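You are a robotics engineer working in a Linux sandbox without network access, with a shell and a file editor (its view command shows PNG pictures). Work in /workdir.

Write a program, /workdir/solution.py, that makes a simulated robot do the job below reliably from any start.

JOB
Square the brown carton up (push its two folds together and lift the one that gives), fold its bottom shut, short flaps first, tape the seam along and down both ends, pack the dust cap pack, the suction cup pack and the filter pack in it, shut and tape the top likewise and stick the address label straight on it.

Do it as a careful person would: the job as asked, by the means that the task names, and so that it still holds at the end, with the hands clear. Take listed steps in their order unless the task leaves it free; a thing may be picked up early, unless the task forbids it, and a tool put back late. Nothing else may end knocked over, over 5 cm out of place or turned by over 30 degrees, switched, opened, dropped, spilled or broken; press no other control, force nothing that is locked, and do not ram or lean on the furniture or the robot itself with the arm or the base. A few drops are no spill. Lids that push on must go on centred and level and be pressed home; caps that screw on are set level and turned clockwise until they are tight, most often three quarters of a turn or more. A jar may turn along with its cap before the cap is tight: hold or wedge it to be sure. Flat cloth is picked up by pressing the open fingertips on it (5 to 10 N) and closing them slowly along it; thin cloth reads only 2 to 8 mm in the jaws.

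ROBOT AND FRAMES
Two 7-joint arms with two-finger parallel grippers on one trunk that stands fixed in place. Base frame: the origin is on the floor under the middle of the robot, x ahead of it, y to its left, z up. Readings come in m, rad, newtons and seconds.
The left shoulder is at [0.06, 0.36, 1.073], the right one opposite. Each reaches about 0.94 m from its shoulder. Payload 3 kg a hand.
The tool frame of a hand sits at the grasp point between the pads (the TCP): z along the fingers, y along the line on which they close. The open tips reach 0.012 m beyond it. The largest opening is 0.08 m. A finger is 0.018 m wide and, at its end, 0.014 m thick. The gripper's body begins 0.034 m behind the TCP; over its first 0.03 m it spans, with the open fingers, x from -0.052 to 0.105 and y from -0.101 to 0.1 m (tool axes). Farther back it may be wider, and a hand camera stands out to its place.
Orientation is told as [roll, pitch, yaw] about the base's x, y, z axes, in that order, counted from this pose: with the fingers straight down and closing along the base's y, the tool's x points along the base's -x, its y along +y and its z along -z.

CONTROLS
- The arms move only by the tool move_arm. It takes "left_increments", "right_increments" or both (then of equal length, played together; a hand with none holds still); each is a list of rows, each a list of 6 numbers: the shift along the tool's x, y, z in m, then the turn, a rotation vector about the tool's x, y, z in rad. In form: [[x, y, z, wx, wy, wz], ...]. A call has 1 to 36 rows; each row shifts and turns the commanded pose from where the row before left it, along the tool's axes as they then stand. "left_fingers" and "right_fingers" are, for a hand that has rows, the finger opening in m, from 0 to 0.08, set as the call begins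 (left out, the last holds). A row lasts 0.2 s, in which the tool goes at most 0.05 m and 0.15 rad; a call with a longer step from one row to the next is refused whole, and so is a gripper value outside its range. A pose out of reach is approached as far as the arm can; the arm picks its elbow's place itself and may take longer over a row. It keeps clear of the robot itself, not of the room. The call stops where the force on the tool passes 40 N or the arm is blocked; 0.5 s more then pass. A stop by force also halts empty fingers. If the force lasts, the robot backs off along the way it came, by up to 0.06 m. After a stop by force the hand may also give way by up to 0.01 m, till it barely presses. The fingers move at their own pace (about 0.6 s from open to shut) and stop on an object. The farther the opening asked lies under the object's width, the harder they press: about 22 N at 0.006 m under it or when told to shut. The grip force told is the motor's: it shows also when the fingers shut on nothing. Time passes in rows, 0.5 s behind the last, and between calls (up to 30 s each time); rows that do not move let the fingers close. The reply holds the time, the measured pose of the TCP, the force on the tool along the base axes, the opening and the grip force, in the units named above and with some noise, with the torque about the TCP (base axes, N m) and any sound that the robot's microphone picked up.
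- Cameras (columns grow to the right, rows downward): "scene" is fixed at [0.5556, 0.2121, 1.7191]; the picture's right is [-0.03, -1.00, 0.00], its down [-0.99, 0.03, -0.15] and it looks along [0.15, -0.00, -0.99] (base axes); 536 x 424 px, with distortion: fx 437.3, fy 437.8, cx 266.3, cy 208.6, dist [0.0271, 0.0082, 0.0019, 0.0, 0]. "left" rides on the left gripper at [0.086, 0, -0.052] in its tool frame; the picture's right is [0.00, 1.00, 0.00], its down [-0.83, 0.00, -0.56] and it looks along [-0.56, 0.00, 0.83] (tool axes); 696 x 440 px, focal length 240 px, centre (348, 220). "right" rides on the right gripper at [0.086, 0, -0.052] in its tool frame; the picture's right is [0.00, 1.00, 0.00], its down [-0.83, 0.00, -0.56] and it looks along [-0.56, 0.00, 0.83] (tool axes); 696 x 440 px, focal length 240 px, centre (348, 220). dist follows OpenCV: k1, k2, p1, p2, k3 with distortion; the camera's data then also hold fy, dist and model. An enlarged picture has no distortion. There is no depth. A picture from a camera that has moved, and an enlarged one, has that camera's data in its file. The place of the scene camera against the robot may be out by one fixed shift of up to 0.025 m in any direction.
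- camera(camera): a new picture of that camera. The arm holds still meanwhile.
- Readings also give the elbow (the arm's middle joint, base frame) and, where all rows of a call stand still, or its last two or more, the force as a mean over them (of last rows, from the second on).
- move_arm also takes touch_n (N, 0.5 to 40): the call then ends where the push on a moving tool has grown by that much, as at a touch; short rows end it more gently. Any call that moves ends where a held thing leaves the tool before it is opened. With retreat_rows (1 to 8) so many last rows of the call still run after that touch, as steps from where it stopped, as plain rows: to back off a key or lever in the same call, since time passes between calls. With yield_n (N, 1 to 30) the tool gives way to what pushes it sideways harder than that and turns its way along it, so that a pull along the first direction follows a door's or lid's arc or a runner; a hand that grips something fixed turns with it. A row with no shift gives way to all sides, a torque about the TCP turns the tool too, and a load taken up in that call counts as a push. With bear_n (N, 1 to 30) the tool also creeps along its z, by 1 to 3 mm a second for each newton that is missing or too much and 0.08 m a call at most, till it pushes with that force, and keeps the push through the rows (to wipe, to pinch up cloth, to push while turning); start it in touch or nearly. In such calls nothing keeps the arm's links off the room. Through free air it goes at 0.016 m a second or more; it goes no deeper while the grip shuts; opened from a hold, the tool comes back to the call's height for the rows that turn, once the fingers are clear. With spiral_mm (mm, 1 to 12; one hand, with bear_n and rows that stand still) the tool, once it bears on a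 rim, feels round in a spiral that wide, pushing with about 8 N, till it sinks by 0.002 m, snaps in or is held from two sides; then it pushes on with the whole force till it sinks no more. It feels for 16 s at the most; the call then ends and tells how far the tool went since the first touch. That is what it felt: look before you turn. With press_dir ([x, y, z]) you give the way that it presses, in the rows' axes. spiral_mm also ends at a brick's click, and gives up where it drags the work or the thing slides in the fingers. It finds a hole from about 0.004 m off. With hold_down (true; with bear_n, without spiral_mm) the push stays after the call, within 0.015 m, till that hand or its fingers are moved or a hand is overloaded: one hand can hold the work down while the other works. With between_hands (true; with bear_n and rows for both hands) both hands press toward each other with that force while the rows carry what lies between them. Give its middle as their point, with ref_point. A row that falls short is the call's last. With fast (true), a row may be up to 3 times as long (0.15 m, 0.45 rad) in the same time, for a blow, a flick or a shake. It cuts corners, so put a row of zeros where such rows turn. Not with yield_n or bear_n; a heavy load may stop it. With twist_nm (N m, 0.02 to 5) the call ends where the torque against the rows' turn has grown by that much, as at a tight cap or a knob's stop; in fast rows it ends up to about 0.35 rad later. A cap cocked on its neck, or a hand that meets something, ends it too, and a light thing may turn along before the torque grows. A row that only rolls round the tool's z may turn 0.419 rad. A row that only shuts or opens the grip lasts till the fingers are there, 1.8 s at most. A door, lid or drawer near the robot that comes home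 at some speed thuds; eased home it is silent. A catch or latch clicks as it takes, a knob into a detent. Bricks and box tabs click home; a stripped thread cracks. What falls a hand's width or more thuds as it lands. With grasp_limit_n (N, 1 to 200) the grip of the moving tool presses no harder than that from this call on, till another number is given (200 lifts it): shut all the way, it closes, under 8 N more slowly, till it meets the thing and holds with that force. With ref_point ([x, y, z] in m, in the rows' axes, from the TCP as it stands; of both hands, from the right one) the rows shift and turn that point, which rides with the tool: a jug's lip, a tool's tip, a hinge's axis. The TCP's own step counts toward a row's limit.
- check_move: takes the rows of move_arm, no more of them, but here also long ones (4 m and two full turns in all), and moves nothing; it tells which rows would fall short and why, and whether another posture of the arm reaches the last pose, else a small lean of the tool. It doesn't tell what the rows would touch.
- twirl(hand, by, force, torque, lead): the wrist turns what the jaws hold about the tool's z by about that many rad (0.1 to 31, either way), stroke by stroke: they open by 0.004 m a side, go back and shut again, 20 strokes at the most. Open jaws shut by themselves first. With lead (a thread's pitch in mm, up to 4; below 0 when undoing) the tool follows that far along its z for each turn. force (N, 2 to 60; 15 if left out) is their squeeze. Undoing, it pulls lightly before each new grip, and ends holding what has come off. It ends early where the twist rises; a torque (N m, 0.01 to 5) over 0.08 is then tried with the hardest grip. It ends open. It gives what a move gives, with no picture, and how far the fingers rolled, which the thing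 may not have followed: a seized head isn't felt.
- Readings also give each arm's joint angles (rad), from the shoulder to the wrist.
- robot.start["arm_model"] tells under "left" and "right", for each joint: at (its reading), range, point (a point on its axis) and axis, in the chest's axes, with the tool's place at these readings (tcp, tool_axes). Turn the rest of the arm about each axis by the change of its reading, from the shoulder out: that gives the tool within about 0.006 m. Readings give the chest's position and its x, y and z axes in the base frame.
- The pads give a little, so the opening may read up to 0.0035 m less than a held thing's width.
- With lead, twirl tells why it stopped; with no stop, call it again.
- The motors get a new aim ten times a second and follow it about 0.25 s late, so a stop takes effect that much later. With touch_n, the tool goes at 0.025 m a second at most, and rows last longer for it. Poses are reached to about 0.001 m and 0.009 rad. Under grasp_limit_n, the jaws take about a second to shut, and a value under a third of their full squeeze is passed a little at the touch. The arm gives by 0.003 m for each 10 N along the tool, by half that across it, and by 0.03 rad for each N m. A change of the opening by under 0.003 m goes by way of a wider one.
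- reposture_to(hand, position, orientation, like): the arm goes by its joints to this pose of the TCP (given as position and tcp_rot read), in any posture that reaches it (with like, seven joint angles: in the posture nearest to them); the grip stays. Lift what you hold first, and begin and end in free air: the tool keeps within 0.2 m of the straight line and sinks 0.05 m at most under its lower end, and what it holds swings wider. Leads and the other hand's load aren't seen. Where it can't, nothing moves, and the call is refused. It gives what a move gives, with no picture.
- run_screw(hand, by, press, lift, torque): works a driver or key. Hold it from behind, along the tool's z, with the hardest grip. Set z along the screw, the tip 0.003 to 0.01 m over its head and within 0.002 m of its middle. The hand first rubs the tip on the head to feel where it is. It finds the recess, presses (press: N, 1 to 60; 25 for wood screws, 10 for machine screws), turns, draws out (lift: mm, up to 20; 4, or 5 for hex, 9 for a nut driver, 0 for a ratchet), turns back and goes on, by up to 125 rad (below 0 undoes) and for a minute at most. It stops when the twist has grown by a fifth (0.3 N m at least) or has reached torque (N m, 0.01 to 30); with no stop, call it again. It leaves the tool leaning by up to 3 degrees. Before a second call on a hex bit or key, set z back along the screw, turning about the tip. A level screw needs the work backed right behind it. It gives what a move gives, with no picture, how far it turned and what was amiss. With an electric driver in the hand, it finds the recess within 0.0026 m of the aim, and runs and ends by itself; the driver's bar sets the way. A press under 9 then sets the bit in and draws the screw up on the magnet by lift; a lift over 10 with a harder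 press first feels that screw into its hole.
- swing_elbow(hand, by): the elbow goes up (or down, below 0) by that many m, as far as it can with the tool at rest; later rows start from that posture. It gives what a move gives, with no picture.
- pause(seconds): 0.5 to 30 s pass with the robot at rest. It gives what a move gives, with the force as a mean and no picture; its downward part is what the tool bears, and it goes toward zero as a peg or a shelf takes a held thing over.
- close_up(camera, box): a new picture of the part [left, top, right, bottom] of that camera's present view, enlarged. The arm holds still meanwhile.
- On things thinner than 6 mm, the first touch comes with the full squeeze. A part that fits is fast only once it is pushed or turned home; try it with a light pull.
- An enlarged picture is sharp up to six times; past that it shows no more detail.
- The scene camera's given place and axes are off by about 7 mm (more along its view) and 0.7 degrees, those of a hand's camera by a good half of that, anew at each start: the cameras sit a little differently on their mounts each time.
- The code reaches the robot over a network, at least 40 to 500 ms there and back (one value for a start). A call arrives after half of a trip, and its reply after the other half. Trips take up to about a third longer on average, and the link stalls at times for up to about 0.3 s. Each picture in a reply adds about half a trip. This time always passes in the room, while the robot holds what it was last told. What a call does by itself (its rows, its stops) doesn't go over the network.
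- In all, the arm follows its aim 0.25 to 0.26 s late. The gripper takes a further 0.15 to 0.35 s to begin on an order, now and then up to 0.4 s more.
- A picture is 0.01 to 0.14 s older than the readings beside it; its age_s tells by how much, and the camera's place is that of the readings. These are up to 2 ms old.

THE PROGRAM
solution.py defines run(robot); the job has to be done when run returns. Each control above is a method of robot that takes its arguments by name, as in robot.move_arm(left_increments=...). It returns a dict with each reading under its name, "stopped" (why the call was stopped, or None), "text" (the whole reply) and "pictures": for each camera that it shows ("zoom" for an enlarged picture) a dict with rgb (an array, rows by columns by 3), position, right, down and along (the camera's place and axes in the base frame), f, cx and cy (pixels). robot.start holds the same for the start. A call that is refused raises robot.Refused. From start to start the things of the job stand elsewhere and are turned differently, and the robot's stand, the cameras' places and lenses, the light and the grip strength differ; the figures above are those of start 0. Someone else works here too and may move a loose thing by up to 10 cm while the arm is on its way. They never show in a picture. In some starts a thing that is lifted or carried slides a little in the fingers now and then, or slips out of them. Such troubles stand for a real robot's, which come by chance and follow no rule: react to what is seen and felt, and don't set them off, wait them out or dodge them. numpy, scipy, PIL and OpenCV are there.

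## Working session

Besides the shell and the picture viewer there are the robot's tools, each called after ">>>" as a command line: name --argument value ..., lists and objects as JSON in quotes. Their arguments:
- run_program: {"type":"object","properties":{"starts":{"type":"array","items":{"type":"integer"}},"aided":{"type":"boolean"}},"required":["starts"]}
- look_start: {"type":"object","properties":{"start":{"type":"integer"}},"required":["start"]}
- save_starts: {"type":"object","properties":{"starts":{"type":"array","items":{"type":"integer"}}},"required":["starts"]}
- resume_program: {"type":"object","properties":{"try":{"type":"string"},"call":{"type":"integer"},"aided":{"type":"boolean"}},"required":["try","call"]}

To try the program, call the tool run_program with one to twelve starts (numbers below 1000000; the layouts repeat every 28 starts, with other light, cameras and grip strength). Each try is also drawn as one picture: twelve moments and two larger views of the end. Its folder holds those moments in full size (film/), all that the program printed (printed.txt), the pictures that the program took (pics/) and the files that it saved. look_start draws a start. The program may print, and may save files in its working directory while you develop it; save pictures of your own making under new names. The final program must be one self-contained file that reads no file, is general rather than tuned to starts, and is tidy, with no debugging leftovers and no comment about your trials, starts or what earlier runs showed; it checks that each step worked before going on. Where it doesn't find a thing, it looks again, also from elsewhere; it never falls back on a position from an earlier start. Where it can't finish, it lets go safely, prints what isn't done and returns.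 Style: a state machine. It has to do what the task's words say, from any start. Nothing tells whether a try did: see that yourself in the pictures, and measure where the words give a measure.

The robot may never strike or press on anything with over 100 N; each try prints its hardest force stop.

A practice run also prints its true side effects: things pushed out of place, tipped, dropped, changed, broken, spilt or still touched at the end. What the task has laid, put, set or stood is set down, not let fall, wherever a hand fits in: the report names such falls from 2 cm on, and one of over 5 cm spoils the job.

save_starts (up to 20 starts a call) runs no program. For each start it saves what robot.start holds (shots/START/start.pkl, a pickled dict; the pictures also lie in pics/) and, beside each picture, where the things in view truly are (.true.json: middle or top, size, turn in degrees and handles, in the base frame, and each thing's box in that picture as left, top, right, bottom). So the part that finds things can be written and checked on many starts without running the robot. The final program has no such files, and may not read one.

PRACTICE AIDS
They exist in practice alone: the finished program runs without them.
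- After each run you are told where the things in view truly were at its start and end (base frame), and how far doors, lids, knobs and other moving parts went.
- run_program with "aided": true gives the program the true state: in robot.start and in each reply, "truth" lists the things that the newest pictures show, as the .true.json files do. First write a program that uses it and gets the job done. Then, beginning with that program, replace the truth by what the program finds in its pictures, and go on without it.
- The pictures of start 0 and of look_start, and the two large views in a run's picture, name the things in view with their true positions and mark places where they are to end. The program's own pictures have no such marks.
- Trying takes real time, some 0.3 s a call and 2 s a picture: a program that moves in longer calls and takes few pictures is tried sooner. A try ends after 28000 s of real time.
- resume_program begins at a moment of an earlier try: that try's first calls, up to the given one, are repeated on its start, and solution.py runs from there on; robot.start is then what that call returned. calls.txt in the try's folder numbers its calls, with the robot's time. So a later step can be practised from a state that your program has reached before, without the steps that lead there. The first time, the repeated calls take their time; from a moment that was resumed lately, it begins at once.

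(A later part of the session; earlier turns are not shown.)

```bash
cd /workdir; cat src/c1_tools.py
```

```text
# ---------------------------------------------------------------- handling the tape gun and the label

TAIL, LABEL_SIDE = 0.046, -0.028
BESIDE = (0.27, 0.22)  # Where the upright gun waits: along and across from the carton's middle.
TIPPED_ASIDE = 0.08
GUN_IN_HAND = np.array([GUN_HOLD.point(vec(x, y, z)) for x in (-0.19, 0.117) for y in (-0.044, 0.082) for z in (-0.025, 0.033)])


def drawn_near(gun):
    """The gun, shifted as far as it takes for the left hand to reach its grasp."""
    return Gun(gun.middle + within_reach('left', *gun_grasp(gun))[0] - gun_grasp(gun)[0], gun.yaw)


def rolling(pose, gun):
    """The hand's way when it rolls the gun over the lower edge on its right."""
    across, angle = {ON_PLATE: (0.062, 35), ON_EDGE: (0.029, 40), UPTURNED: (0.066, 68)}[gun.lie]
    (p, R), pivot = pose, level(gun.at(0, -across), TABLE)
    return [(pivot + turn @ (p - pivot), turn @ R) for turn in (rot(gun.along, a) for a in sweep(0, angle, 5))]


def low_over(place, R):
    """The left hand with these axes, holding the gun just above the place: from there it cannot fall far."""
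    gun = GUN_IN_HAND @ R.T
    lowest = np.vstack([gun, hand_points((0 * Z, R), HANDLE_WIDTH)])[:, 2].min()
    return within_reach('left', level(place.at(-0.025) - gun.mean(axis=0), TABLE + 0.04 - lowest), R)


class Sticking(Handling):

    def find_gun(self, guess, lies=()):
        """The gun, lying like the guess or in whichever of these ways fits best."""
        def look(gun):
            above = within_reach('left', *gun_grasp(gun, 0.2 if lies else 0.15))
            self.travel({'left': (level(above[0], 1.0), above[1])}, fingers=0.08)
            self.reposture('left', above, POSTURE['left'])
            return [self.view('left')]

        return self.track('tape gun', guess, look, lambda views, near, spans: gun_in(views, near, spans, lies), 0.36, ['left'])

    def search_gun(self):
        """Looks for a gun that has fallen, and so may lie any way round, on edge or upturned."""
        middle = Gun((self.table.near + 0.19, self.table.left - 0.42), 0)
        found = self.search('tape gun', lambda views: gun_in(views, middle, (0.2, 0.3, 180), LIES), 0.48, ['left'])
        return self.find_gun(found, LIES)

    def holds_gun(self):
        return 0.012 < self.gap('left') < 0.036

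    def gun_hold(self):
        """How the gun lies in the left hand now."""
        hold = handle_in(self.view('left'), self.pose('left'))
        require(hold and self.holds_gun(), 'the tape gun is not in the hand')
        return hold

    def grip_gun(self, pose, opening=0.042):
        self.go('left', within_reach('left', pose[0] + 0.045 * Z, pose[1]), fingers=opening)
        require(not self.go('left', pose, step=0.005, touch_n=8), 'something is in the way of the fingers')
        self.grip('left', 0.0, 8)
        require(self.holds_gun(), 'the fingers have missed the handle')

    def slide_gun(self, gun, goal):
        """Slides the gun over the table by its handle and turns it as far as one stroke does.

        If it does not lie on its plate, it is tipped to its right at the goal."""
        turn = np.clip(wrap(goal.yaw - gun.yaw), -90, 90)
        way = [Gun(gun.middle + share * (goal.middle - gun.middle), gun.yaw + share * turn, gun.lie) for share in np.linspace(0, 1, 7)]
        first, last = wrap(gun.yaw, -25 - turn / 2, 180), way[-1]
        grasps = max(([(place.handle(along), down(first + place.yaw - gun.yaw)) for place in way]
                      for along in ((-0.125,) if gun.lie is ON_EDGE else (-0.065, -0.107, -0.135))),
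                     key=lambda poses: min(0.01, *(reach_left('left', pose) for pose in poses)))
        self.go('left', within_reach('left', level(grasps[0][0], TABLE + 0.18), grasps[0][1]), slack=0.03)
        self.grip_gun(grasps[0], 0.06)
        self.go('left', *[within_reach('left', *pose) for pose in grasps[1:-1]], grasps[-1], step=0.01, turn=0.05, slack=0.02)
        if gun.lie is not ON_PLATE and abs(turn) < 90:
            self.go('left', *rolling(self.pose('left'), last), step=0.01, slack=0.02)
            last = Gun(last.at(0, -TIPPED_ASIDE), last.yaw)
        self.grip('left', 0.06, 4)
        p, R = self.pose('left')
        self.go('left', within_reach('left', p - 0.07 * R[:, 2], R), step=0.015, slack=0.03)
        return self.find_gun(last, LIES)

    def raise_gun(self, gun, carton):
        """Brings the gun upright beside the carton. It is never lifted level: so its weight would twist it in the fingers."""
        p, R = gun_grasp(gun)
        rolled = rolling((p, R), gun)
        self.go('left', *rolled, (rolled[-1][0] + 0.03 * Z, None), step=0.01)
        beside = GUN_HOLD.placed(carton.at(*BESIDE, 0.11), ROLLER, rot(carton.across, -10) @ axes(-carton.across, Z))
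        turns = [rot(heading(gun.yaw + axis), 38) @ R for axis in (0, -50, -100, -140)]
        self.go('left', *[low_over(gun, turn) for turn in turns + turning('left', turns[-1], beside[1])], beside, turn=0.1, slack=0.03)
        self.call('swing_elbow', hand='left', by=0.3)

    def put_gun_down(self, place):
        """Lays the gun down as near to the place as the arm reaches; returns where that is."""
        place, (p, R) = drawn_near(place), self.pose('left')
        way = [low_over(place, turn) for turn in [R] + turning('left', R, gun_grasp(place)[1])]
        self.go('left', (level(way[0][0], p[2]), R), *way, turn=0.1, slack=0.03)
        require(self.holds_gun(), 'the tape gun is not in the hand')
        hold = handle_in(self.view('left'), self.pose('left')) or GUN_HOLD
        self.go('left', within_reach('left', *gun_grasp(place, 0.025, hold)), slack=0.015)
        self.shift('left', -0.04 * Z, step=0.002, touch_n=6)
        self.grip('left', 0.042, 4)
        self.go('left', within_reach('left', *gun_grasp(place, 0.15, hold)), step=0.02, slack=0.03)
        return place

    def lay_tape(self, carton, hold):
        """Runs the gun up the near wall, along the seam and down the far wall, and cuts the tape there.

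        `hold` tells how the gun lies in the left hand. The right hand starts on the seam. The push and the
        gun's lean are kept such that the gun is levered as little as can be in the fingers."""
        ahead, top, roller = carton.along, LONG_CREASE + CARD / 2, hold.point(ROLLER)
        on_walls = np.clip(0.21 * self.reply['left_grip_force'], 4.8, 6)

        def gun(along, up, lean, across=0.0):
            return hold.placed(carton.at(along, across, top + up), ROLLER, rot(carton.across, lean) @ axes(-carton.across, Z))

        def where():
            offset = self.point('left', roller) - carton.at(up=top)
            return offset @ ahead, offset[2]

        def roll(along, up, lean, normal, rows=0, most=7.5, **options):
            """Rolls on while pressing on a face; `normal` is 0 for the top and -90 or 90 for the walls."""
            toward = -Z * cos(normal) - ahead * sin(normal)
            push = min(most, np.interp(normal, [-90, -45, 0, 45, 90], [on_walls, 6, 7.5, 5.5, on_walls - 0.8]))
            if np.linalg.norm(self.force('left')) < 2:  # A wrist that feels next to nothing counts the push from here on.
                push = max(1, push + (self.force('left') - weight) @ toward)
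            self.go('left', gun(along, up, lean), step=0.004, turn=0.04, hold=rows, press=toward, bear_n=float(push), slack=0.015, **options)

        def round_edge(first, leans, done):
            """Rolls round an edge in short steps, each along the face on which the roller is felt to bear; returns the last lean."""
            normal, farthest, lean = first, first, leans[0]
            for _ in range(24):
                (along, up), lag = where(), np.interp(farthest - first, [15, 45, 80], leans) - lean
                lag = min(lag, 0.8 * self.joint_room('left', 7)[1] - 3)
                stride, lean = 0.0035 * (lag < 14), lean + min(lag, 14)
                roll(along + stride * cos(normal), up - stride * sin(normal), lean, normal, 3)
                felt = (self.force('left') - weight) @ np.column_stack([ahead, Z])
                normal = math.degrees(math.atan2(*felt)) + 10 if np.linalg.norm(felt) > 2 else normal + 25
                normal = float(np.clip(normal, first, first + 90))
                farthest = max(farthest, normal)
                if normal > first + 80 and done(*where()):
                    break
            return lean

        def move_right_hand_aside():
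            self.shift('right', 0.025 * Z, step=0.005)
            self.shift('right', -0.065 * carton.across, step=0.02)
            self.shift('right', -0.021 * Z, step=0.004)
            self.shift('right', 0 * Z, hold=8, bear_n=14, press=-Z, hold_down=True)

        def cut():
            self.heard = ''
            for lean in (62, 48, 42, 37, 32, 27):
                roll(where()[0], -TAIL, lean, 90, 3, most=4)
                if 'snap' in self.heard:
                    return

        def leave():
            along, up = where()
            along += np.sign(along) * 0.025
            self.go('left', (self.point('left', 0 * Z) + np.sign(along) * 0.025 * ahead, None), step=0.005, slack=0.05)
            self.go('left', gun(along, 0.06, np.clip(200 * along, -25, 30)), gun(BESIDE[0], 0.08, 0, BESIDE[1]), step=0.025, slack=0.03)

        self.go('left', gun(0, 0.05, -10, 0.18), gun(-0.15, 0.04, -25), gun(-0.145, -TAIL, -42), turn=0.1, hold=5)
        weight = self.force('left')
        try:
            self.go('left', gun(-0.13, -TAIL, -42), step=0.003)
            roll(-0.128, -TAIL, -42, -90, 14)
            near = where()[0]
            require(abs(near + 0.126) < 0.02, 'the roller does not meet the near wall')
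            roll(near, -0.005, -42, -90)
            round_edge(-90, (-42, -35, -10), lambda along, up: along > near + 0.018)
            roll(max(near + 0.03, where()[0]), where()[1], -8, 0, 4, hold_down=True)
            move_right_hand_aside()
            for along, lean in ((-0.03, 8), (0.04, 22), (0.075, 38), (near + 0.228, 50)):
                roll(along, where()[1], lean, 0)
            lean = round_edge(0, (50, 76, 76), lambda along, up: up < -0.008)
            roll(where()[0], -TAIL, lean, 90)
            cut()
        finally:
            leave()
        self.shift('right', 0.02 * Z, step=0.005)
        self.shift('right', 0.12 * Z - 0.1 * carton.across - 0.1 * X)

    def find_label(self, guess):
        def look(label):
            pose = label_grasp(label, 0.04, 0.06)
            self.travel({'right': pose}, fingers=0.056)
            if self.joint_room('right', 6)[0] < 7:
                self.go('right', high('right', *pose), slack=0.1)
                self.reposture('right', high('right', *pose), WRIST_TURNED_OVER)
                self.travel({'right': pose})
            return [self.view('right')]

        return self.track('label', guess, look, label_in, 0.3, ['right'])

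    def take_label(self, label):
        """Pinches the end that stands out from the feeder and peels the label off."""
        self.go('right', label_grasp(label, 0.04), fingers=0.056, slack=0.003)
        self.go('right', label_grasp(label), step=0.008, slack=0.003)
        self.grip('right', 0.0, 7)
        self.go('right', *[label_grasp(label, *place) for place in ((0.03, 0.005), (0.06, 0.035), (0.09, 0.085))], step=0.005)

    def label_hold(self, carton):
        """How the label lies in the right hand, seen from above by the left one; None if it is not there."""
        self.travel({'right': (carton.at(-0.074, LABEL_SIDE, 0.172), axes(carton.along * cos(30) - Z * sin(30), -carton.across))})
        self.travel({'left': (carton.at(0.07, LABEL_SIDE, 0.25), down(carton.yaw - 180))}, fingers=0.08)
        hold, contrast = hold_in(self.view('left'), self.pose('right'), HELD_LABEL_EDGES, (0.016, 0.016, 24))
        self.shift('left', 0.1 * carton.across)
        return hold if contrast > 0.22 else None

    def lay_label(self, carton, hold):
        """Sets the label's free end on the carton, lowers the rest, and lets go while the left hand holds that end down."""
        top = LONG_CREASE + CARD / 2

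        def lowered(angle, pitch, up=0.0):
            point = carton.at(0.057 - 0.072 * cos(angle), LABEL_SIDE, top + 0.002 + 0.072 * sin(angle) + up)
            return hold.placed(point, vec(0, 0, 0.043), axes(carton.along * cos(pitch) - Z * sin(pitch), -carton.across))

        def finger(up, along=0.034, across=0.0):
            R = side_axes('left', rot(Z, -70) @ carton.across, -Z, 59)
            return placed(carton.at(along, LABEL_SIDE + across, top + up), LOWER_EDGE, R)

        self.travel({'left': finger(0.06, 0.08, 0.06)}, fingers=0.002)
        self.go('right', lowered(42, 30, 0.03))
        self.go('right', *[lowered(*at) for at in ((42, 30), (35, 33), (25, 40), (12, 47))], step=0.005)
        self.go('left', finger(0.025, 0.05), finger(0.005), step=0.015)
        self.shift('left', 0 * Z, hold=8, bear_n=10, press=-Z, hold_down=True)
        self.grip('right', 0.012, 3)
        self.shift('right', -0.03 * self.pose('right')[1][:, 2], step=0.003)
        self.shift('right', 0.05 * Z - 0.1 * carton.along - 0.1 * carton.across)
        self.shift('left', 0.03 * Z, step=0.006)

    def press_label(self, label):
        """Presses the label on with both fingertips, from its far end to its near one."""
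        for along in (0.038, 0.0, -0.038):
            p, R = placed(level(label.at(along), TABLE + label.size[2]), TIP, down(label.yaw - 180))
            self.go('left', (level(self.pose('left')[0], p[2] + 0.035), None), (p + 0.035 * Z, R), (p + 0.005 * Z, R), step=0.015, fingers=0.022)
            self.shift('left', 0 * Z, hold=8, bear_n=10, press=-Z)
        self.shift('left', 0.03 * Z, step=0.006)
```

```bash
cd /workdir; cat src/a0_core.py src/b1_things.py
```

```text
import copy
import math
import re
from collections import Counter, namedtuple
from itertools import zip_longest

import cv2
import numpy as np
from scipy.stats import theilslopes
from scipy.spatial.transform import Rotation

X, Y, Z = np.eye(3)
HANDS = ('left', 'right')
SIDE = {'left': 1, 'right': -1}
SHOULDER = {'left': np.array([0.06, 0.36, 1.073]), 'right': np.array([0.06, -0.36, 1.073])}
FINGERS_DOWN = np.diag([-1.0, 1.0, -1.0])
TABLE, ABOVE_ALL = 0.74, 1.06
REST = {'left': (0.52, 0.56, 1.1), 'right': (0.45, -0.4, 1.1)}
AT_EASE = {'left': (-0.4, -0.16, 0.0, 2.17, 0.0, 1.12, -0.76), 'right': (-0.1, -0.5, 0.0, 2.5, 0.0, 1.15, -0.45)}


# ---------------------------------------------------------------- geometry

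def vec(*values):
    return np.array(values, float)


def unit(v):
    return np.asarray(v, float) / np.linalg.norm(v)


def sin(degrees):
    return math.sin(math.radians(degrees))


def cos(degrees):
    return math.cos(math.radians(degrees))


def rot(axis, degrees):
    return cv2.Rodrigues(unit(axis) * math.radians(degrees))[0]


def heading(degrees):
    return vec(cos(degrees), sin(degrees), 0)


def bearing(v):
    return math.degrees(math.atan2(v[1], v[0]))


def wrap(angle, middle=0.0, period=360.0):
    return (angle - middle + period / 2) % period - period / 2 + middle


def level(p, z):
    return vec(p[0], p[1], z)


def down(yaw=0.0):
    return rot(Z, yaw) @ FINGERS_DOWN


def axes(z, x):
    """The tool's axes with its z along z and its x as near to x as can be."""
    z = unit(z)
    x = unit(x - z * np.dot(x, z))
    return np.column_stack([x, np.cross(z, x), z])


def placed(point, local, R):
    """The tool pose with axes R that brings the tool's point `local` to `point`."""
    return point - R @ local, R


def tilt_and_yaw(hand, R):
    """Splits a tool orientation into a tilt and a yaw within the range of that hand's wrist."""
    axis = vec(R[1, 2], -R[0, 2], 0)
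    size = np.linalg.norm(axis)
    tilt = axis / size * math.atan2(size, -R[2, 2]) if size > 1e-9 else np.zeros(3)
    upright = cv2.Rodrigues(-tilt)[0] @ R
    return np.r_[tilt, math.radians(wrap(bearing(-upright[:, 0]), -50 if hand == 'left' else 70))]


def from_tilt_and_yaw(w):
    return cv2.Rodrigues(w[:3])[0] @ down(math.degrees(w[3]))


def turning(hand, first, last):
    """The tool's axes at some moments of a turn from the first to the last."""
    return [from_tilt_and_yaw(w) for w in np.linspace(tilt_and_yaw(hand, first), tilt_and_yaw(hand, last), 6)[1:]]


RIM = np.array([(a, b, 0) for a in range(-2, 3) for b in range(-2, 3) if 2 in (abs(a), abs(b))]) / 4


class Block:
    """A box that stands on the table; its size is length (along its yaw), width and height."""

    def __init__(self, middle, yaw, size):
        self.middle, self.yaw, self.size = level(middle, TABLE + size[2] / 2), yaw, np.array(size, float)
        self.axes = rot(Z, yaw)
        self.along, self.across = self.axes.T[:2]

    def at(self, along=0.0, across=0.0, up=0.0):
        return self.middle + along * self.along + across * self.across + up * Z

    def outline(self):
        """Points round its foot."""
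        return level(self.middle, TABLE) + (RIM * self.size) @ self.axes.T

    def distance(self, points):
        """From the nearest of the points to the box; below zero inside."""
        beyond = ((points - self.middle) @ self.axes)
        beyond[:, :2] = abs(beyond[:, :2])
        beyond -= self.size / 2
        return float((np.linalg.norm(np.maximum(beyond, 0), axis=1) + np.minimum(beyond.max(axis=1), 0)).min())

    def gap_to(self, other):
        return min(self.distance(other.outline()), other.distance(self.outline()))


# ---------------------------------------------------------------- the arms

BODY = np.array([(side * x, y, z) for side in (-1, 1) for x, z in ((0.021, -0.034), (0.031, -0.075), (0.03, -0.108))
                 for y in np.linspace(-0.102, 0.102, 13)]
                + [(x, y, z) for y in (-0.018, 0, 0.018)
                   for x, z in ((-0.054, -0.045), (-0.054, -0.085), (0.076, -0.062), (0.095, -0.049), (0.11, -0.069))]
                + [(0.046 * cos(a), 0.046 * sin(a), z) for a in range(0, 360, 30) for z in (-0.11, -0.16)])


def hand_points(pose, opening):
    """Points on the outside of a hand at this pose."""
    fingers = [(x, side * (opening / 2 + y), z) for x in (-0.009, 0.009) for side in (-1, 1)
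               for y, z in ((0, 0.012), (0.0145, 0.012), (0.016, -0.01), (0.026, -0.022))]
    return pose[0] + np.vstack([BODY, fingers]) @ pose[1].T


def reach_left(hand, pose):
    """How much farther the arm could stretch at this pose; below zero also where the wrist cannot turn so far."""
    p, R = pose
    wrist = p - 0.2104 * R[:, 2] - SHOULDER[hand]
    depth = wrist @ R[:, 2]
    stretch = math.hypot(np.linalg.norm(wrist - depth * R[:, 2]) - 0.088, depth)
    yaw = math.degrees(tilt_and_yaw(hand, R)[3]) - bearing(wrist)
    return 0.715 - stretch if abs(yaw + 45 * SIDE[hand]) < 145 else -1.0


def within_reach(hand, p, R):
    """The pose, drawn toward the shoulder as far as the arm's length asks."""
    while -1 < reach_left(hand, (p, R)) < 0.012:
        p = p + 0.005 * unit(level(SHOULDER[hand] - p, 0))
    return p, R


def high(hand, p, R):
    return within_reach(hand, level(p, max(p[2], ABOVE_ALL)), R)


def at_rest(hand):
    return vec(*REST[hand]), down(-20 * SIDE[hand])


class Trouble(Exception):
    """A step did not go as planned."""


class OutOfReach(Trouble):
    """An arm could not follow its way."""


def require(condition, complaint):
    if not condition:
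        raise Trouble(complaint)


class Arms:
    """Moves the hands through poses (position, axes) given in the base frame."""

    def __init__(self, robot):
        self.robot = robot
        self.reply = robot.start
        self.heard = ''

    def call(self, name, **arguments):
        try:
            reply = getattr(self.robot, name)(**arguments)
        except self.robot.Refused as refusal:
            raise Trouble(f'{name} was refused: {refusal}')
        if 'left_position' in reply:
            self.reply = reply
        self.heard += ' '.join(re.findall(r'heard: (.*)', reply['text']))
        return reply

    def pose(self, hand):
        turn = Rotation.from_euler('xyz', self.reply[hand + '_tcp_rot']).as_matrix()
        return vec(*self.reply[hand + '_position']), turn @ FINGERS_DOWN

    def point(self, hand, local):
        p, R = self.pose(hand)
        return p + R @ local

    def force(self, hand):
        return vec(*self.reply.get(hand + '_mean force', self.reply[hand + '_wrist_force']))

    def gap(self, hand):
        return self.reply[hand + '_finger_gap']

    def joint_room(self, hand, joint):
        """By how many degrees that joint (1 is at the shoulder) can still turn down and up."""
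        low, high = self.robot.start['arm_model'][hand]['range'][joint - 1]
        angle = self.reply[hand + '_joint angles'][joint - 1]
        return math.degrees(angle - low), math.degrees(high - angle)

    def _stages(self, ways):
        """The poses of all hands, stage by stage; None in a pose keeps that part of the pose before."""
        stages = [{hand: self.pose(hand) for hand in ways}]
        for poses in zip_longest(*ways.values(), fillvalue=(None, None)):
            stages.append({hand: [old if new is None else new for old, new in zip(stages[-1][hand], pose)]
                           for hand, pose in zip(ways, poses)})
        return stages[1:]

    def _rows(self, stages, step, turn):
        """Rows of equal number for all hands, and for each row the stage that it leads to."""
        now = {hand: self.pose(hand) for hand in stages[0]}
        rows, leads_to = {hand: [] for hand in now}, []
        for i, stage in enumerate(stages):
            legs, count = {}, 1
            for hand, (p1, R1) in stage.items():
                p0, R0 = now[hand]
                w0, w1 = tilt_and_yaw(hand, R0), tilt_and_yaw(hand, R1)
                if np.trace(R0.T @ R1) > 1:
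                    w1[3] = wrap(w1[3], w0[3], 2 * math.pi)
                swing = np.linalg.norm(w1[:3] - w0[:3])
                angle = math.hypot(swing, abs(w1[3] - w0[3]) + swing * min(1, np.linalg.norm(w0[:3] + w1[:3]) / 4))
                count = max(count, math.ceil(np.linalg.norm(p1 - p0) / step - 0.05), math.ceil(angle / turn - 0.05))
                legs[hand] = p0, p1, w0, w1
            leads_to += [i] * count
            for hand, (p0, p1, w0, w1) in legs.items():
                for k in range(1, count + 1):
                    p, R = p0 + (p1 - p0) * k / count, from_tilt_and_yaw(w0 + (w1 - w0) * k / count)
                    before, turned = now[hand]
                    rows[hand].append([*(turned.T @ (p - before)), *Rotation.from_matrix(turned.T @ R).as_rotvec()])
                    now[hand] = p, R
        return rows, leads_to

    def _play(self, rows, fingers, press, options):
        """Plays the rows until they end or are stopped; returns the index of the row that fell short, if one did."""
        first = next(iter(rows))
        for i in range(0, len(rows[first]), 36):
            arguments = {hand + '_increments': r[i:i + 36] for hand, r in rows.items()}
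            if fingers is not None and i == 0:
                arguments.update({hand + '_fingers': fingers[hand] if isinstance(fingers, dict) else fingers for hand in rows})
            if press is not None:
                arguments['press_dir'] = (self.pose(first)[1].T @ unit(press)).tolist()
            reply = self.call('move_arm', **arguments, **options)
            short = re.search(r'out of reach.*?row (\d+)', reply['text'])
            if reply['stopped']:
                break
            if short:
                return i + int(short[1]) - 1
        return None

    def off(self, hand, pose):
        """How far the hand is from the pose; a turn counts by the arc of a point 0.15 m from its axis."""
        p, R = self.pose(hand)
        return max(np.linalg.norm(p - pose[0]), 0.15 * Rotation.from_matrix(R.T @ pose[1]).magnitude())

    def move(self, ways, fingers=None, step=0.04, turn=0.13, hold=0, press=None, slack=0.006, **options):
        """Plays the ways {hand: [pose, ...]} together; tells whether a touch ended them.

        `press` is the direction of bear_n in the base frame; `slack` is how far short of a pose the arm may stay."""
        stages = self._stages(ways)
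        for _ in range(4):
            rows, leads_to = self._rows(stages, step, turn)
            short = self._play({hand: np.array(r + [[0.0] * 6] * hold).tolist() for hand, r in rows.items()}, fingers, press, options)
            stopped = self.reply['stopped']
            require(not stopped or 'touch_n' in options and 'as was asked' in stopped, stopped)
            if short is None:
                return bool(stopped)
            stages = stages[leads_to[min(short, len(leads_to) - 1)]:]
            while all(self.off(hand, pose) < slack for hand, pose in stages[0].items()):
                if len(stages) == 1:
                    return False
                stages = stages[1:]
        raise OutOfReach('a pose was out of reach')

    def go(self, hand, *way, **options):
        return self.move({hand: list(way)}, **options)

    def shift(self, hand, by, **options):
        return self.go(hand, (self.pose(hand)[0] + by, None), **options)

    def shift_both(self, by, **options):
        return self.move({hand: [(self.pose(hand)[0] + by(hand), None)] for hand in HANDS}, **options)

    def travel(self, goals, **options):
        """Brings the hands {hand: pose} to their poses by way of a height that clears everything on the table.

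        Arms that cannot get there from their posture are first set at ease."""
        def ways():
            return {hand: [high(hand, *self.pose(hand)), high(hand, *goal), within_reach(hand, *goal)] for hand, goal in goals.items()}

        try:
            self.move(ways(), slack=0.03, **options)
        except OutOfReach:
            for hand in goals:
                self.ease(hand)
            self.move(ways(), slack=0.03, **options)

    def ease(self, hand):
        """Takes the hand up and to its place of rest by the joints, which ends with all of them far from their limits."""
        self.go(hand, high(hand, *self.pose(hand)), slack=1)
        self.reposture(hand, at_rest(hand), AT_EASE[hand])

    def withdraw(self, *hands):
        self.travel({hand: at_rest(hand) for hand in hands})

    def grip(self, hand, opening, rows=5, **options):
        self.go(hand, (None, None), fingers=opening, hold=rows - 1, **options)

    def reposture(self, hand, pose, like):
        """Goes to the pose by the joints, in the posture nearest to `like`; stays if there is no such way."""
        turn = Rotation.from_matrix(pose[1] @ FINGERS_DOWN).as_euler('xyz')
        try:
            reply = self.call('reposture_to', hand=hand, position=pose[0].tolist(), orientation=turn.tolist(), like=list(like))
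        except Trouble:
            return
        require(not reply['stopped'], reply['stopped'])


# ---------------------------------------------------------------- the things

LONG, SHORT, FLAP, CARD = 0.2235, 0.153, 0.075, 0.004
SHORT_CREASE, LONG_CREASE = 0.0445, 0.0485
FLAT = (0.37, 0.246, 0.011)
PACKS = {'dust cap pack': (0.085, 0.052, 0.04), 'suction cup pack': (0.08, 0.05, 0.036), 'filter pack': (0.09, 0.048, 0.032)}
GUN = (0.307, 0.125, 0.058)
LABEL, FEEDER = (0.114, 0.076, 0.075), (0.118, 0.12, 0.075)

# How the squared carton can stand: the size of its hull, and the middle of its walls (along from the hull's, above the table).
Stance = namedtuple('Stance', 'size offset height top')
TUBE = Stance((0.247, 0.157, 0.2275), 0.0, 0.1135, 'wall')
UPENDED = Stance((0.2275, 0.157, 0.247), 0.0, 0.1235, 'open')
UPENDED_SHUT = Stance((0.2275, 0.157, 0.174), 0.0, 0.1235, 'shut')
UPENDED_AJAR = Stance((0.2275, 0.157, 0.174), 0.0, 0.1235, 'ajar')
ON_END = Stance((0.174, 0.157, 0.2275), 0.0365, 0.1135, 'wall')
UPRIGHT = Stance((0.2275, 0.157, 0.174), 0.0, 0.0505, 'open')
UPRIGHT_WIDE = Stance((0.2275, 0.157, 0.174), 0.0, 0.0505, 'left flap out')
UPRIGHT_SHUT = Stance((0.2275, 0.157, 0.101), 0.0, 0.0505, 'shut')
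UPRIGHT_AJAR = Stance((0.2275, 0.157, 0.101), 0.0, 0.0505, 'ajar')


class Carton(Block):
    """The squared carton; its middle is that of its walls, and its long walls run along its yaw.

    Its skew is how many degrees its corners are off square."""

    def __init__(self, middle, yaw, stance, skew=0.0):
        super().__init__(middle, yaw, stance.size)
        self.stance, self.skew = stance, skew
        self.hull = Block(self.at(-stance.offset), yaw, stance.size)
        self.middle = level(middle, TABLE + stance.height)

    def as_in(self, stance):
        return Carton(self.middle, self.yaw, stance)


# How the tape gun can lie: rolled about its length, pitched nose up, and the height of its middle.
Lie = namedtuple('Lie', 'roll pitch height')
LIES = ON_PLATE, ON_EDGE, UPTURNED = Lie(0, 0, 0.029), Lie(-90, 21.5, 0.049), Lie(180, 1.5, 0.03)


def lying(points, lie):
    """Points of the gun, told as it lies on its side plate, when it lies like this."""
    return (np.array(points) - ON_PLATE.height * Z) @ (rot(Y, -lie.pitch) @ rot(X, lie.roll)).T + lie.height * Z


class Gun(Block):

    def __init__(self, middle, yaw, lie=ON_PLATE):
        super().__init__(middle, yaw, GUN)
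        self.lie = lie

    def handle(self, along, up=0.0):
        return level(self.middle, TABLE + 0.004 + up) + self.axes @ lying((along, -0.019, ON_PLATE.height), self.lie)


Table = namedtuple('Table', 'near right left')
TABLE_LENGTH = 1.2


class Hold:
    """How far a held thing has slid and turned from where it was meant to lie in the tool frame."""

    def __init__(self, slide=(0.0, 0.0, 0.0), turn=0.0):
        self.slide, self.angle, self.turn = vec(*slide), turn, rot(Y, turn)

    def point(self, local):
        return self.slide + self.turn @ local

    def placed(self, point, local, R):
        return placed(point, self.point(local), R @ self.turn.T)


def corners(block):
    return block.middle + np.array([(a, b, c) for a in (-1, 1) for b in (-1, 1) for c in (-1, 1)]) * block.size / 2 @ block.axes.T
```

```bash
cd /workdir; cat src/e0_job.py; cat dev/dv.py
```

```text
# ---------------------------------------------------------------- the job

WORK_YAW = 32
STEPS = ('square the carton', 'shut and tape the bottom', 'pack the three packs', 'shut and tape the top', 'stick the label on')

# The stances while the bottom or the top is being shut, and the angle at which the left long flap then starts.
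End = namedtuple('End', 'open ajar shut left_angle')
BOTTOM, TOP = End(UPENDED, UPENDED_AJAR, UPENDED_SHUT, 0), End(UPRIGHT_WIDE, UPRIGHT_AJAR, UPRIGHT_SHUT, -48)

# The state in which to go on after a setback, where it is not the same again.
AFTER_SETBACK = {'square_carton': 'check_square', 'check_square': 'align_carton', 'fold_right': 'fold_short',
                 'fold_left': 'shut_again', 'tape': 'check_tape', 'return_gun': 'check_tape', 'tidy_gun': 'take_label_off',
                 'take_label_off': 'stick_label', 'stick_label': 'check_label'}


class Job(Packing):
    """A state machine: each state is a method that does one step, checks it and returns the name of the next."""

    def __init__(self, robot):
        super().__init__(robot)
        self.done, self.spot, self.end, self.tapings = [], None, BOTTOM, Counter()
        self.gun_home, self.gun_in_hand, self.gun_fell, self.gun_lies = None, False, False, None

    def run(self):
        state, visits, setbacks = 'survey', Counter(), Counter()
        while state:
            try:
                visits[state] += 1
                require(visits[state] < (30 if state in ('align_carton', 'clear_packs', 'pack') else 10), 'it gets no further')
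                state = getattr(self, state)()
            except Trouble as trouble:
                print(f'{state}: {trouble}')
                setbacks[state] += 1
                going_on = setbacks[state] < 5
                recovered = self.recover(['left'] if going_on and state == 'fetch_gun' else HANDS)
                state = AFTER_SETBACK.get(state, state) if going_on and recovered else None
        if set(STEPS) - set(self.done):
            print('Not done:', ', '.join(step for step in STEPS if step not in self.done))

    def recover(self, hands):
        """Puts down what is held, lifts these hands clear and looks for what was lost; tells whether that worked."""
        for _ in range(3):
            try:
                self.let_go(hands)
                if self.carried:
                    self.find_lost_pack(self.carried[0])
                if self.gun_fell:
                    self.right_fallen_gun()
                return True
            except Trouble as trouble:
                print(f'recovering: {trouble}')
        return False

    def let_go(self, hands):
        if self.gun_in_hand:
            self.call('pause', seconds=1)
            self.gun_fell = not self.holds_gun()
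            if not self.gun_fell:
                self.shift('left', max(0.02, 1.02 - self.point('left', ROLLER)[2]) * Z, step=0.02, slack=0.05)
                self.gun = self.put_gun_down(self.gun_home)
            self.gun_in_hand = False
        if self.carried and self.holds_pack():
            self.set_down(self.packs[self.carried[0]])
        for hand in hands:
            p, R = self.pose(hand)
            if p[2] < ABOVE_ALL - 0.01:
                back = p - 0.025 * R[:, 2]
                self.go(hand, within_reach(hand, back, R), within_reach(hand, back + 0.02 * Z, R), step=0.005, slack=0.03,
                        fingers=min(0.08, self.gap(hand) + 0.012))
        for hand in sorted(hands, key=lambda hand: -self.pose(hand)[0][2]):
            self.withdraw(hand)
            self.ease(hand)

    def find_lost_pack(self, name):
        if self.carton and self.packs_in_carton(name):
            self.packed[name] = self.packs.pop(name)
        else:
            self.packs[name] = self.search_pack(name, shapes(name))
        self.carried = None

    def right_fallen_gun(self):
        """Lays the gun so that it can be taken up again. If it is not on the table any more, the job goes on without it."""
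        self.gun_fell = False
        self.gun = self.search_gun()
        self.gun_fell = True
        self.slide_gun_to(drawn_near(self.gun_home))
        self.gun_fell = False

    # ------------------------------------------------------------ parts of several states

    def bring(self, spot, yaw):
        """Looks for the carton and sets it on the spot, if it is not there."""
        for _ in range(3):
            self.carton = self.find_carton(self.carton)
            goal = Carton(spot, yaw, self.carton.stance)
            if apart(self.carton, goal) < 0.02 and abs(self.carton.yaw - yaw) < 5:
                return
            low = self.carton.middle[2] < TABLE + 0.1
            self.carry(self.carton, goal, 0, (-0.03, 0.038 if low else 0))
            self.carton = goal
        raise Trouble('the carton does not stay on its spot')

    def slide_gun_to(self, goal):
        """Brings the gun to the goal, lying on its plate. An upturned one is tipped where the hand has room to lean."""
        goals = {ON_PLATE: goal, ON_EDGE: Gun(goal.at(-0.03, TIPPED_ASIDE / 2), goal.yaw), UPTURNED: Gun(self.spot + vec(0.07, 0.33, 0), -160)}
        for _ in range(8):
            if self.gun.lie is ON_PLATE and apart(self.gun, goal) < 0.02 and abs(wrap(self.gun.yaw - goal.yaw)) < 10:
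                return
            self.gun = self.slide_gun(self.gun, goals[self.gun.lie])
        raise Trouble('the tape gun does not stay in its place')

    def tip(self, stance, grip=(0, 0)):
        goal = Carton(self.spot, 0, stance)
        self.carry(self.carton, goal, 90, grip)
        self.carton = goal

    def label_place(self):
        return Block(self.carton.at(-0.007, LABEL_SIDE), self.carton.yaw, (*LABEL[:2], UPRIGHT_SHUT.size[2] + 0.001))

    def packs_in_carton(self, name):
        """Whether the pack's colour shows on the carton's floor."""
        self.travel({'left': (level(self.carton.at(0, 0.12), 1.07), side_axes('left', self.carton.across, -Z, 90))}, fingers=0.08)
        view = self.view('left')
        floor = grid((0, 0, 0), (0.09, 0.05, 0), (0.004, 0.004, 1)) @ self.carton.axes.T + self.carton.middle
        colours = sample(view.colour, view.pixels(floor))
        return np.mean(likeness(name, colours) * (colours[:, 0] > 4)) > 0.01

    # ------------------------------------------------------------ states

    def survey(self):
        self.overview(OVERVIEWS[0])
        for hand in HANDS:
            self.calibrate(hand)
        views = self.overview(OVERVIEWS[0])
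        self.find_table(views)
        near, right, left = self.table
        self.spot = vec(near + 0.095, 0.19 - 0.8 * max(0, near - 0.53), 0)
        middle = vec(near + 0.22, (right + left) / 2, 0)
        self.flat = self.search('flat carton', lambda views: flat_in(views, Block(middle - 0.07 * X - 0.1 * Y, -90, FLAT), (0.15, 0.24, 60)),
                                0.14, seen=views)
        self.gun = self.search('tape gun', lambda views: gun_in(views[:1], Gun(middle + 0.25 * Y, 0), (0.18, 0.27, 60)),
                               0.35, seen=views)
        self.label = self.search('label', lambda views: label_in(views[1:], Block(middle - 0.35 * Y, 0, LABEL), (0.18, 0.27, 56)),
                                 0.3, seen=views)
        views = views[1:] + self.overview(OVERVIEWS[1])
        self.packs = {name: self.search_pack(name, [size], views) for name, size in PACKS.items()}
        return 'align_carton'

    def align_carton(self):
        """Slides the flat carton to where both hands reach its folds; packs on that way are moved first."""
        self.carton = None
        goal = Block(self.spot + vec(0.005, 0.1, 0), -90, FLAT)
        way = sliding_way(self.flat, goal, self.fixtures(), self.packs.values())
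        blocking = [name for name, pack in self.packs.items() if min(place.gap_to(pack) for place in way[1:]) < 0.005]
        if blocking and self.improve(blocking, True):
            return 'align_carton'
        self.withdraw('right')
        self.flat = self.find_flat(self.flat)
        if apart(self.flat, goal) < 0.012 and abs(self.flat.yaw - goal.yaw) < 4:
            return 'clear_packs'
        if apart(self.flat, way[0]) < 0.012:
            self.drag(sliding_way(self.flat, goal, self.fixtures(), self.packs.values()))
            self.flat = self.find_flat(goal)
        return 'align_carton'

    def clear_packs(self):
        waiting = [name for name, pack in self.packs.items() if self.in_the_way(pack)]
        if waiting:
            require(self.improve(waiting, True), f'the {waiting[0]} cannot be moved out of the way')
            return 'clear_packs'
        self.withdraw('right')
        before, self.flat = self.flat, self.find_flat(self.flat)
        return 'square_carton' if apart(before, self.flat) < 0.01 else 'align_carton'

    def square_carton(self):
        self.push_open(self.flat)
        self.bend_walls(self.flat, 132)
        return 'check_square'

    def check_square(self):
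        self.carton = self.find_carton(Carton(self.flat.at(0.095), self.flat.yaw + 90, TUBE))
        require(abs(self.carton.skew) < 12, 'the carton does not stay square')
        self.done.append(STEPS[0])
        return 'upend_carton'

    def upend_carton(self):
        self.tip(UPENDED)
        return 'fold_short'

    def fold_short(self):
        self.carton = self.carton.as_in(self.end.open)
        self.bring(self.spot, WORK_YAW)
        self.fold_short_flaps(self.carton)
        self.cover_short_flaps(self.carton)
        return 'fold_right'

    def fold_right(self):
        self.shut_right_flap(self.carton, self.end.left_angle)
        return 'fold_left'

    def fold_left(self):
        self.carton = self.carton.as_in(self.end.shut)
        self.shut_left_flap(self.carton, self.end.left_angle)
        return 'fetch_gun'

    def shut_again(self):
        """Sets the right hand to long flaps that have sprung up part of the way; if they are upright, all is folded anew."""
        self.carton = self.find_carton(self.carton, stances=self.end[:3])
        if self.carton.stance is self.end.open:
            return 'fold_short'
        self.bring(self.spot, WORK_YAW)
        self.take_seam_posture(self.carton)
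        self.go('right', *[within_reach('right', *on_long_flap('right', self.carton, 30, reach, 0.02, 50)) for reach in (0.13, FLAP)],
                *folding_right_flap(self.carton, 29, COVERED))
        return 'fold_right'

    def fetch_gun(self):
        """Brings the gun upright beside the carton, while the right hand keeps the seam shut."""
        self.shift('right', 0 * Z, hold=3, bear_n=13, press=-Z, hold_down=True)
        self.carton = self.find_carton(self.carton, ['left'])
        before, self.gun = self.gun, self.find_gun(self.gun)
        if self.gun_home is None or apart(before, self.gun) > 0.03:
            self.gun_home = self.gun
        if apart(self.gun, drawn_near(self.gun)) > 0.006:
            self.gun = self.slide_gun(self.gun, drawn_near(self.gun))
        self.grip_gun(gun_grasp(self.gun))
        self.gun_in_hand = True
        self.raise_gun(self.gun, self.carton)
        hold = self.gun_hold()
        turned, slid = abs(hold.angle - GUN_HOLD.angle), np.linalg.norm(hold.slide)
        require(turned < 9 and slid < 0.012, 'the tape gun has slipped in the fingers')
        self.gun_lies = GUN_HOLD if turned < 1.5 and slid < 0.003 else hold
        return 'tape'

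    def tape(self):
        self.tapings[self.end] += 1
        self.lay_tape(self.carton, self.gun_lies)
        return 'return_gun'

    def return_gun(self):
        self.gun = self.put_gun_down(self.gun_home)
        self.gun_in_hand = False
        return 'check_tape'

    def check_tape(self):
        self.carton = self.find_carton(self.carton, stances=self.end[:3])
        missing = self.missing_tape(self.carton)
        if missing and self.tapings[self.end] < 3:
            return 'shut_again'
        self.carton = self.carton.as_in(self.end.shut)
        if missing:
            print(f'No tape shows on the {missing}')
        else:
            self.done.append(STEPS[1] if self.end is BOTTOM else STEPS[3])
        return 'turn_on_end' if self.end is BOTTOM else 'tidy_gun'

    def tidy_gun(self):
        """Slides the gun back to where it lay at first, if it could not be laid down there."""
        self.gun = self.find_gun(self.gun)
        self.slide_gun_to(self.gun_home)
        return 'take_label_off'

    def turn_on_end(self):
        self.bring(self.spot, 0)
        self.tip(ON_END)
        return 'turn_upright'

    def turn_upright(self):
        self.carton = self.find_carton(self.carton)
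        self.tip(UPRIGHT, (-0.036, 0))
        self.end = TOP
        return 'make_room'

    def make_room(self):
        self.bring(self.spot, WORK_YAW)
        self.open_left_flap(self.carton)
        self.carton = self.carton.as_in(UPRIGHT_WIDE)
        return 'pack'

    def pack(self):
        if not self.packs:
            self.done.append(STEPS[2])
            return 'fold_short'
        self.carton = self.find_carton(self.carton)
        name = next(iter(self.packs))
        grasp = self.packing_grasp(name, self.packs[name])
        if grasp is None:
            require(self.improve([name], False), f'the {name} cannot be reached')
        elif self.hover(name, 'left', grasp.aimed(self.packs[name])):
            self.lift(name, grasp)
            _, along, roll = PLACES[name]
            below = self.packed['suction cup pack'].size[2] if name == 'filter pack' else 0
            self.lower_into(self.carton, along, roll, TABLE + 0.009 + below + self.packs[name].size[2] + 0.0003 * roll)
            require(self.packs_in_carton(name), f'the {name} does not show in the carton')
            self.packed[name], self.carried = self.packs.pop(name), None
        return 'pack'

    def take_label_off(self):
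        hand = np.vstack([hand_points(label_grasp(self.label, back), 0.056) for back in (0, 0.04)])
        spots = [self.spot + shift * Y for shift in np.arange(0, 0.1, 0.02)]
        self.bring(max(spots, key=lambda spot: min(0.025, Carton(spot, WORK_YAW, UPRIGHT_SHUT).hull.distance(hand))), WORK_YAW)
        self.withdraw('left')
        self.label = self.find_label(self.label)
        self.take_label(self.label)
        return 'stick_label'

    def stick_label(self):
        self.grip('right', 0.0)
        hold = self.label_hold(self.carton)
        if hold is None:
            return 'take_label_off'
        self.lay_label(self.carton, hold)
        return 'check_label'

    def check_label(self):
        self.carton = self.find_carton(self.carton)
        label, contrast = label_in(self.look_at(self.carton), self.label_place(), (0.06, 0.04, 24), WHITER)
        if contrast < 0.22:
            return 'stick_label'
        self.withdraw('right')
        self.press_label(label)
        self.carton = self.find_carton(self.carton)
        label, contrast = label_in(self.look_at(self.carton), label, (0.02, 0.02, 8), WHITER)
        require(contrast > 0.25, 'the label has come off')
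        if abs(label.yaw - self.carton.yaw) < 5:
            self.done.append(STEPS[4])
        return 'finish'

    def finish(self):
        self.withdraw(*HANDS)
        return None


def run(robot):
    Job(robot).run()
import sys, glob, pickle, time, os, inspect, traceback
sys.path.insert(0,'/workdir/dev')
for _f in sorted(glob.glob('/workdir/src/[a-y]*.py')): exec(compile(open(_f).read(),_f,'exec'))
np.set_printoptions(precision=3, suppress=True, linewidth=200)
def true_carton(b):
    T=b.truth; g=lambda *ks: next((np.array(T[k]['centre']) for k in ks if k in T),None)
    f,k,l,r=g('brown carton'),g('brown carton back wall'),g('brown carton left wall'),g('brown carton right wall')
    if abs(l[2]-r[2])<.1: return (l+r)/2,wrap(bearing(l-r),0,180)
    return (f+k+l+r)/4,wrap(bearing(f-k)-90,0,180)
def err(b,t,period=360): return np.r_[(b.middle-t.middle)[:2]*1000,wrap(b.yaw-t.yaw,0,period)]
class Stop(Exception): pass
class Stub:
    def true_flat(s):
        t=s.truth['brown carton inside']; e=heading(t['yaw']); return Block(vec(*t['top'])+0.042*np.cross(Z,e)+0.075*e,t['yaw'],FLAT)
    def true_label(s):
        t=s.truth['address label']; return Block(t['centre'],t['yaw']+90,LABEL)
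    def true_pack(s,name):
        t=s.truth.get(name,dict(centre=(0,0),yaw=0)); return Block(t['centre'],t['yaw'],PACKS[name])
    def true_gun(s):
        t=s.truth.get('red tape gun',dict(centre=(0,0),yaw=0)); return Gun(t['centre'],t['yaw'],ON_PLATE)
SKIP=('_play','call','move','go','shift','shift_both','<lambda>','wrapped','<genexpr>','<listcomp>','run','play','<module>','view','w')
class Dev(Job,Stub):
    "logs every call and every fit; truth is used for the log only"
    until=None; cap=620
    def __init__(s, robot):
        super().__init__(robot); s.truth={}; s.n=0; s.note(robot.start); s.ang=''; s.t0=time.time(); s.ref=None
        G=globals()
        for fn in ('flat_in','gun_in','label_in','carton_in','pack_in','handle_in','mount_error','hold_in','tape_shows'):
            G.setdefault('_'+fn,G[fn]); G[fn]=s.logged(fn,G['_'+fn])
        for st in [k for k,v in Job.__dict__.items() if inspect.isfunction(v) and v.__code__.co_argcount==1 and k not in('run','__init__','label_place')]: setattr(s,st,s.state(st))
    def state(s,st):
        f=getattr(s,st)
        def w():
            if st==s.until: raise Stop()
            print('== #%d %s t=%d real=%d'%(s.n,st,s.reply['time_s'],time.time()-s.t0))
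            try: return f()
            except Trouble as e:
                print('TROUBLE #%d'%s.n,st,e); s.troubles.append('#%d %s: %s'%(s.n,st,str(e)[:50])); raise
        return w
    def logged(s,fn,f):
        def w(*a,**k):
            t0=time.process_time(); r=f(*a,**k); dt=time.process_time()-t0
            try:
                if fn=='mount_error': print('FIT',fn,r)
                elif fn=='tape_shows': s.tapes=getattr(s,'tapes','')+'.#'[bool(r)]
                elif fn in('handle_in','hold_in'):
                    h=r if fn=='handle_in' else r[0]; print('FIT #%d'%s.n,fn,h and (h.slide*1000).round(1),h and round(h.angle,1),'' if fn=='handle_in' else round(r[1],2),end=' ')
                    hand='left' if fn=='handle_in' else 'right'; g=s.truth['red tape gun' if hand=='left' else 'address label']; p,R=s.pose(hand); c=R.T@(g['centre']-p)
                    if hand=='left': d=R.T@(g['handles'][0]-p)-c; sig=-math.degrees(math.atan2(d[2],d[0])); print('true',((c-rot(Y,sig)@vec(-.037,.019,.004))*1000).round(1),round(sig,1))
                    else: print('true',c,g['yaw'])
                else:
                    b=r[0]; print('FIT #%d'%s.n,fn,a[1] if fn=='pack_in' else '',len(a[0]),b.middle[:2],round(b.yaw,1),np.round(r[1:],2),'cpu %.1f'%dt,end=' ')
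                    if fn!='pack_in': print('guess',err(b,a[1]).round(0),end=' ')
                    if fn=='gun_in': print('roll',b.lie.roll,'tilt',s.truth.get('red tape gun',{}).get('tilt'),end=' ')
                    if fn=='carton_in': print(b.stance.top,b.size[2],'skew',round(b.skew,1),end=' ')
                    t={'flat_in':s.true_flat,'gun_in':s.true_gun,'label_in':s.true_label,'pack_in':lambda:s.true_pack(a[1]),'carton_in':lambda:Carton(*true_carton(s),b.stance)}[fn]()
                    print('err',err(b,t,180).round(1))
            except Exception: print()
            return r
        return w
    def note(s,r):
        for t in r.get('truth',[]) or []: s.truth[t['name']]=t
    def where(s): return '>'.join([f.function for f in inspect.stack(0) if f.function not in SKIP and '/src/' in f.filename][:3][::-1])
    def call(s,name,**kw):
        if s.n>s.cap: raise Stop()
        s.n+=1; r=super().call(name,**kw); s.note(r); o=['#%d'%s.n,s.where()]
        if name!='move_arm': o.append(name)
        o+=[f'{k[:5]}={kw[k]:.3g}' for k in ('bear_n','touch_n') if k in kw]
        for h in HANDS:
            if h+'_increments' in kw or abs(s.force(h)).max()>2.5:
                p,F,C=s.pose(h)[0],vec(*s.reply.get(h+'_mean force',s.force(h))),s.carton
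                if h=='left' and s.gun_in_hand: p=s.point(h,GUN_HOLD.point(ROLLER)); F=F+4.3*Z
                if C: p,F=(p-C.middle)@C.axes,F@C.axes
                o.append(h[0].upper()+'(%d %d %d) F(%.1f %.1f %.1f) g%.1f'%(*(p*1000).round(),*F,s.gap(h)*1000))
                if h=='left' and s.gun_in_hand: o.append('T%.2f'%np.dot(s.reply['left_wrist_torque'],C.across))
        if r['stopped'] and 'as was asked' not in r['stopped']: o.append('STOP '+r['stopped'][:70])
        for l in r['text'].split('\n'):
            if 'out of reach' in l: o.append('REACH '+l[l.find('('):][:100])
            if 'heard' in l: o.append(l[:60])
        q=[(h[0],*np.round(s.reply[h+'_joint angles'],2).tolist(),round(s.reply[h+'_elbow'][2],2)) for h in HANDS]
        with open('joints.txt','a') as f: print('#%d'%s.n,o[1],*q[0],*q[1],file=f)
        a=s.angles()
        if a!=s.ang: o.append('{'+a+'}'); s.ang=a
        print(*o); return r
    def angles(s): return ' '.join('%s=%s'%(''.join(w[0] for w in n.split()[2:]),round(t['now'])) for n,t in sorted(s.truth.items()) if 'now' in t and ('flap' in n or 'left' in n) and abs(t['now'])>1.5)
    def view(s,hand,*a):
        v=super().view(hand,*a)
        pickle.dump(dict(hand=hand,where=s.where(),jpg=cv2.imencode('.png',v.rgb)[1],position=v.position,axes=v.axes,focal=v.focal,centre=v.centre,open=np.packbits(v.open>0),wood=s.wood[hand],truth=dict(s.truth),poses={h:s.pose(h) for h in HANDS},gaps={h:s.gap(h) for h in HANDS},carton=s.carton,gun=s.gun,label=s.label,packs=dict(s.packs),flat=s.flat,table=s.table),open('v%03d.pkl'%s.n,'wb'))
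        return v
    def play(s,until=None):
        s.until=until; s.troubles=[]; out=sys.stdout; sys.stdout=open('log.txt','a',1); crash=''
        try: s.run()
        except Stop: pass
        except Exception: traceback.print_exc(file=sys.stdout); crash='CRASH'
        print('calls',s.n,'real',round(time.time()-s.t0),getattr(s,'tapes','')); sys.stdout=out; print(crash,'done',len(s.done),'calls',s.n,getattr(s,'tapes',''),*s.troubles[:8],sep='; ')
```

```bash
cd /workdir; for d in runs/093_start*; do echo $d; grep -B1 swing $d/log.txt | grep swing | cut -d' ' -f1 | while read n; do m=$((${n#\#}-1)); grep -E "^(#$m|$n) " $d/joints.txt | cut -c1-90; done; done 2>/dev/null | head -80
```

```text
runs/093_start0
#23 raise_gun l -1.6 0.9 1.35 1.94 1.1 1.07 0.79 1.25 r -0.02 -0.5 -0.08 2.5 -0.04 1.14 -0
#24 raise_gun l -0.83 0.37 0.31 1.91 1.64 1.64 0.69 1.34 r -0.02 -0.5 -0.08 2.5 -0.04 1.14
#46 raise_gun l -1.59 0.9 1.34 1.93 1.09 1.08 0.8 1.25 r -0.02 -0.5 -0.08 2.5 -0.04 1.14 -
#47 raise_gun l -0.7 0.36 0.17 1.9 1.66 1.68 0.7 1.34 r -0.02 -0.5 -0.08 2.5 -0.04 1.14 -0
runs/093_start16
#23 raise_gun l -1.57 0.84 1.3 1.93 1.15 1.13 0.76 1.27 r -0.63 -0.57 0.48 2.49 0.27 1.17 
#24 raise_gun l -1.13 0.44 0.66 1.91 1.54 1.53 0.69 1.33 r -0.63 -0.57 0.48 2.5 0.27 1.17 
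#46 raise_gun l -1.57 0.82 1.28 1.93 1.17 1.14 0.76 1.27 r -0.62 -0.57 0.47 2.49 0.26 1.17
#47 raise_gun l -0.95 0.4 0.46 1.91 1.6 1.6 0.7 1.34 r -0.62 -0.57 0.47 2.5 0.26 1.17 -0.6
runs/093_start3
#23 raise_gun l -1.59 0.86 1.32 1.94 1.14 1.1 0.77 1.27 r -0.09 -0.51 -0.01 2.51 -0.0 1.14
#24 raise_gun l -0.95 0.39 0.45 1.92 1.6 1.6 0.69 1.34 r -0.09 -0.51 -0.01 2.51 -0.0 1.14 
#46 raise_gun l -1.6 0.85 1.32 1.95 1.14 1.12 0.76 1.27 r -0.09 -0.51 -0.01 2.51 -0.0 1.14
#47 raise_gun l -0.96 0.38 0.45 1.93 1.6 1.61 0.69 1.34 r -0.09 -0.51 -0.01 2.51 -0.0 1.14
runs/093_start8
#33 raise_gun l -1.37 0.84 1.22 1.82 1.22 1.08 0.74 1.26 r -0.48 -0.53 0.33 2.49 0.18 1.17
#34 raise_gun l -0.96 0.5 0.62 1.81 1.58 1.43 0.7 1.32 r -0.48 -0.53 0.33 2.49 0.18 1.17 -
#56 raise_gun l -1.36 0.85 1.22 1.8 1.2 1.08 0.76 1.26 r -0.47 -0.53 0.33 2.49 0.18 1.17 -
#57 raise_gun l -0.95 0.51 0.61 1.79 1.58 1.43 0.71 1.31 r -0.47 -0.53 0.33 2.49 0.18 1.17
#90 raise_gun l -1.39 0.87 1.25 1.82 1.19 1.04 0.76 1.26 r -0.47 -0.53 0.32 2.49 0.18 1.17
#91 raise_gun l -0.83 0.46 0.47 1.81 1.64 1.48 0.7 1.32 r -0.47 -0.53 0.32 2.49 0.18 1.17 
```

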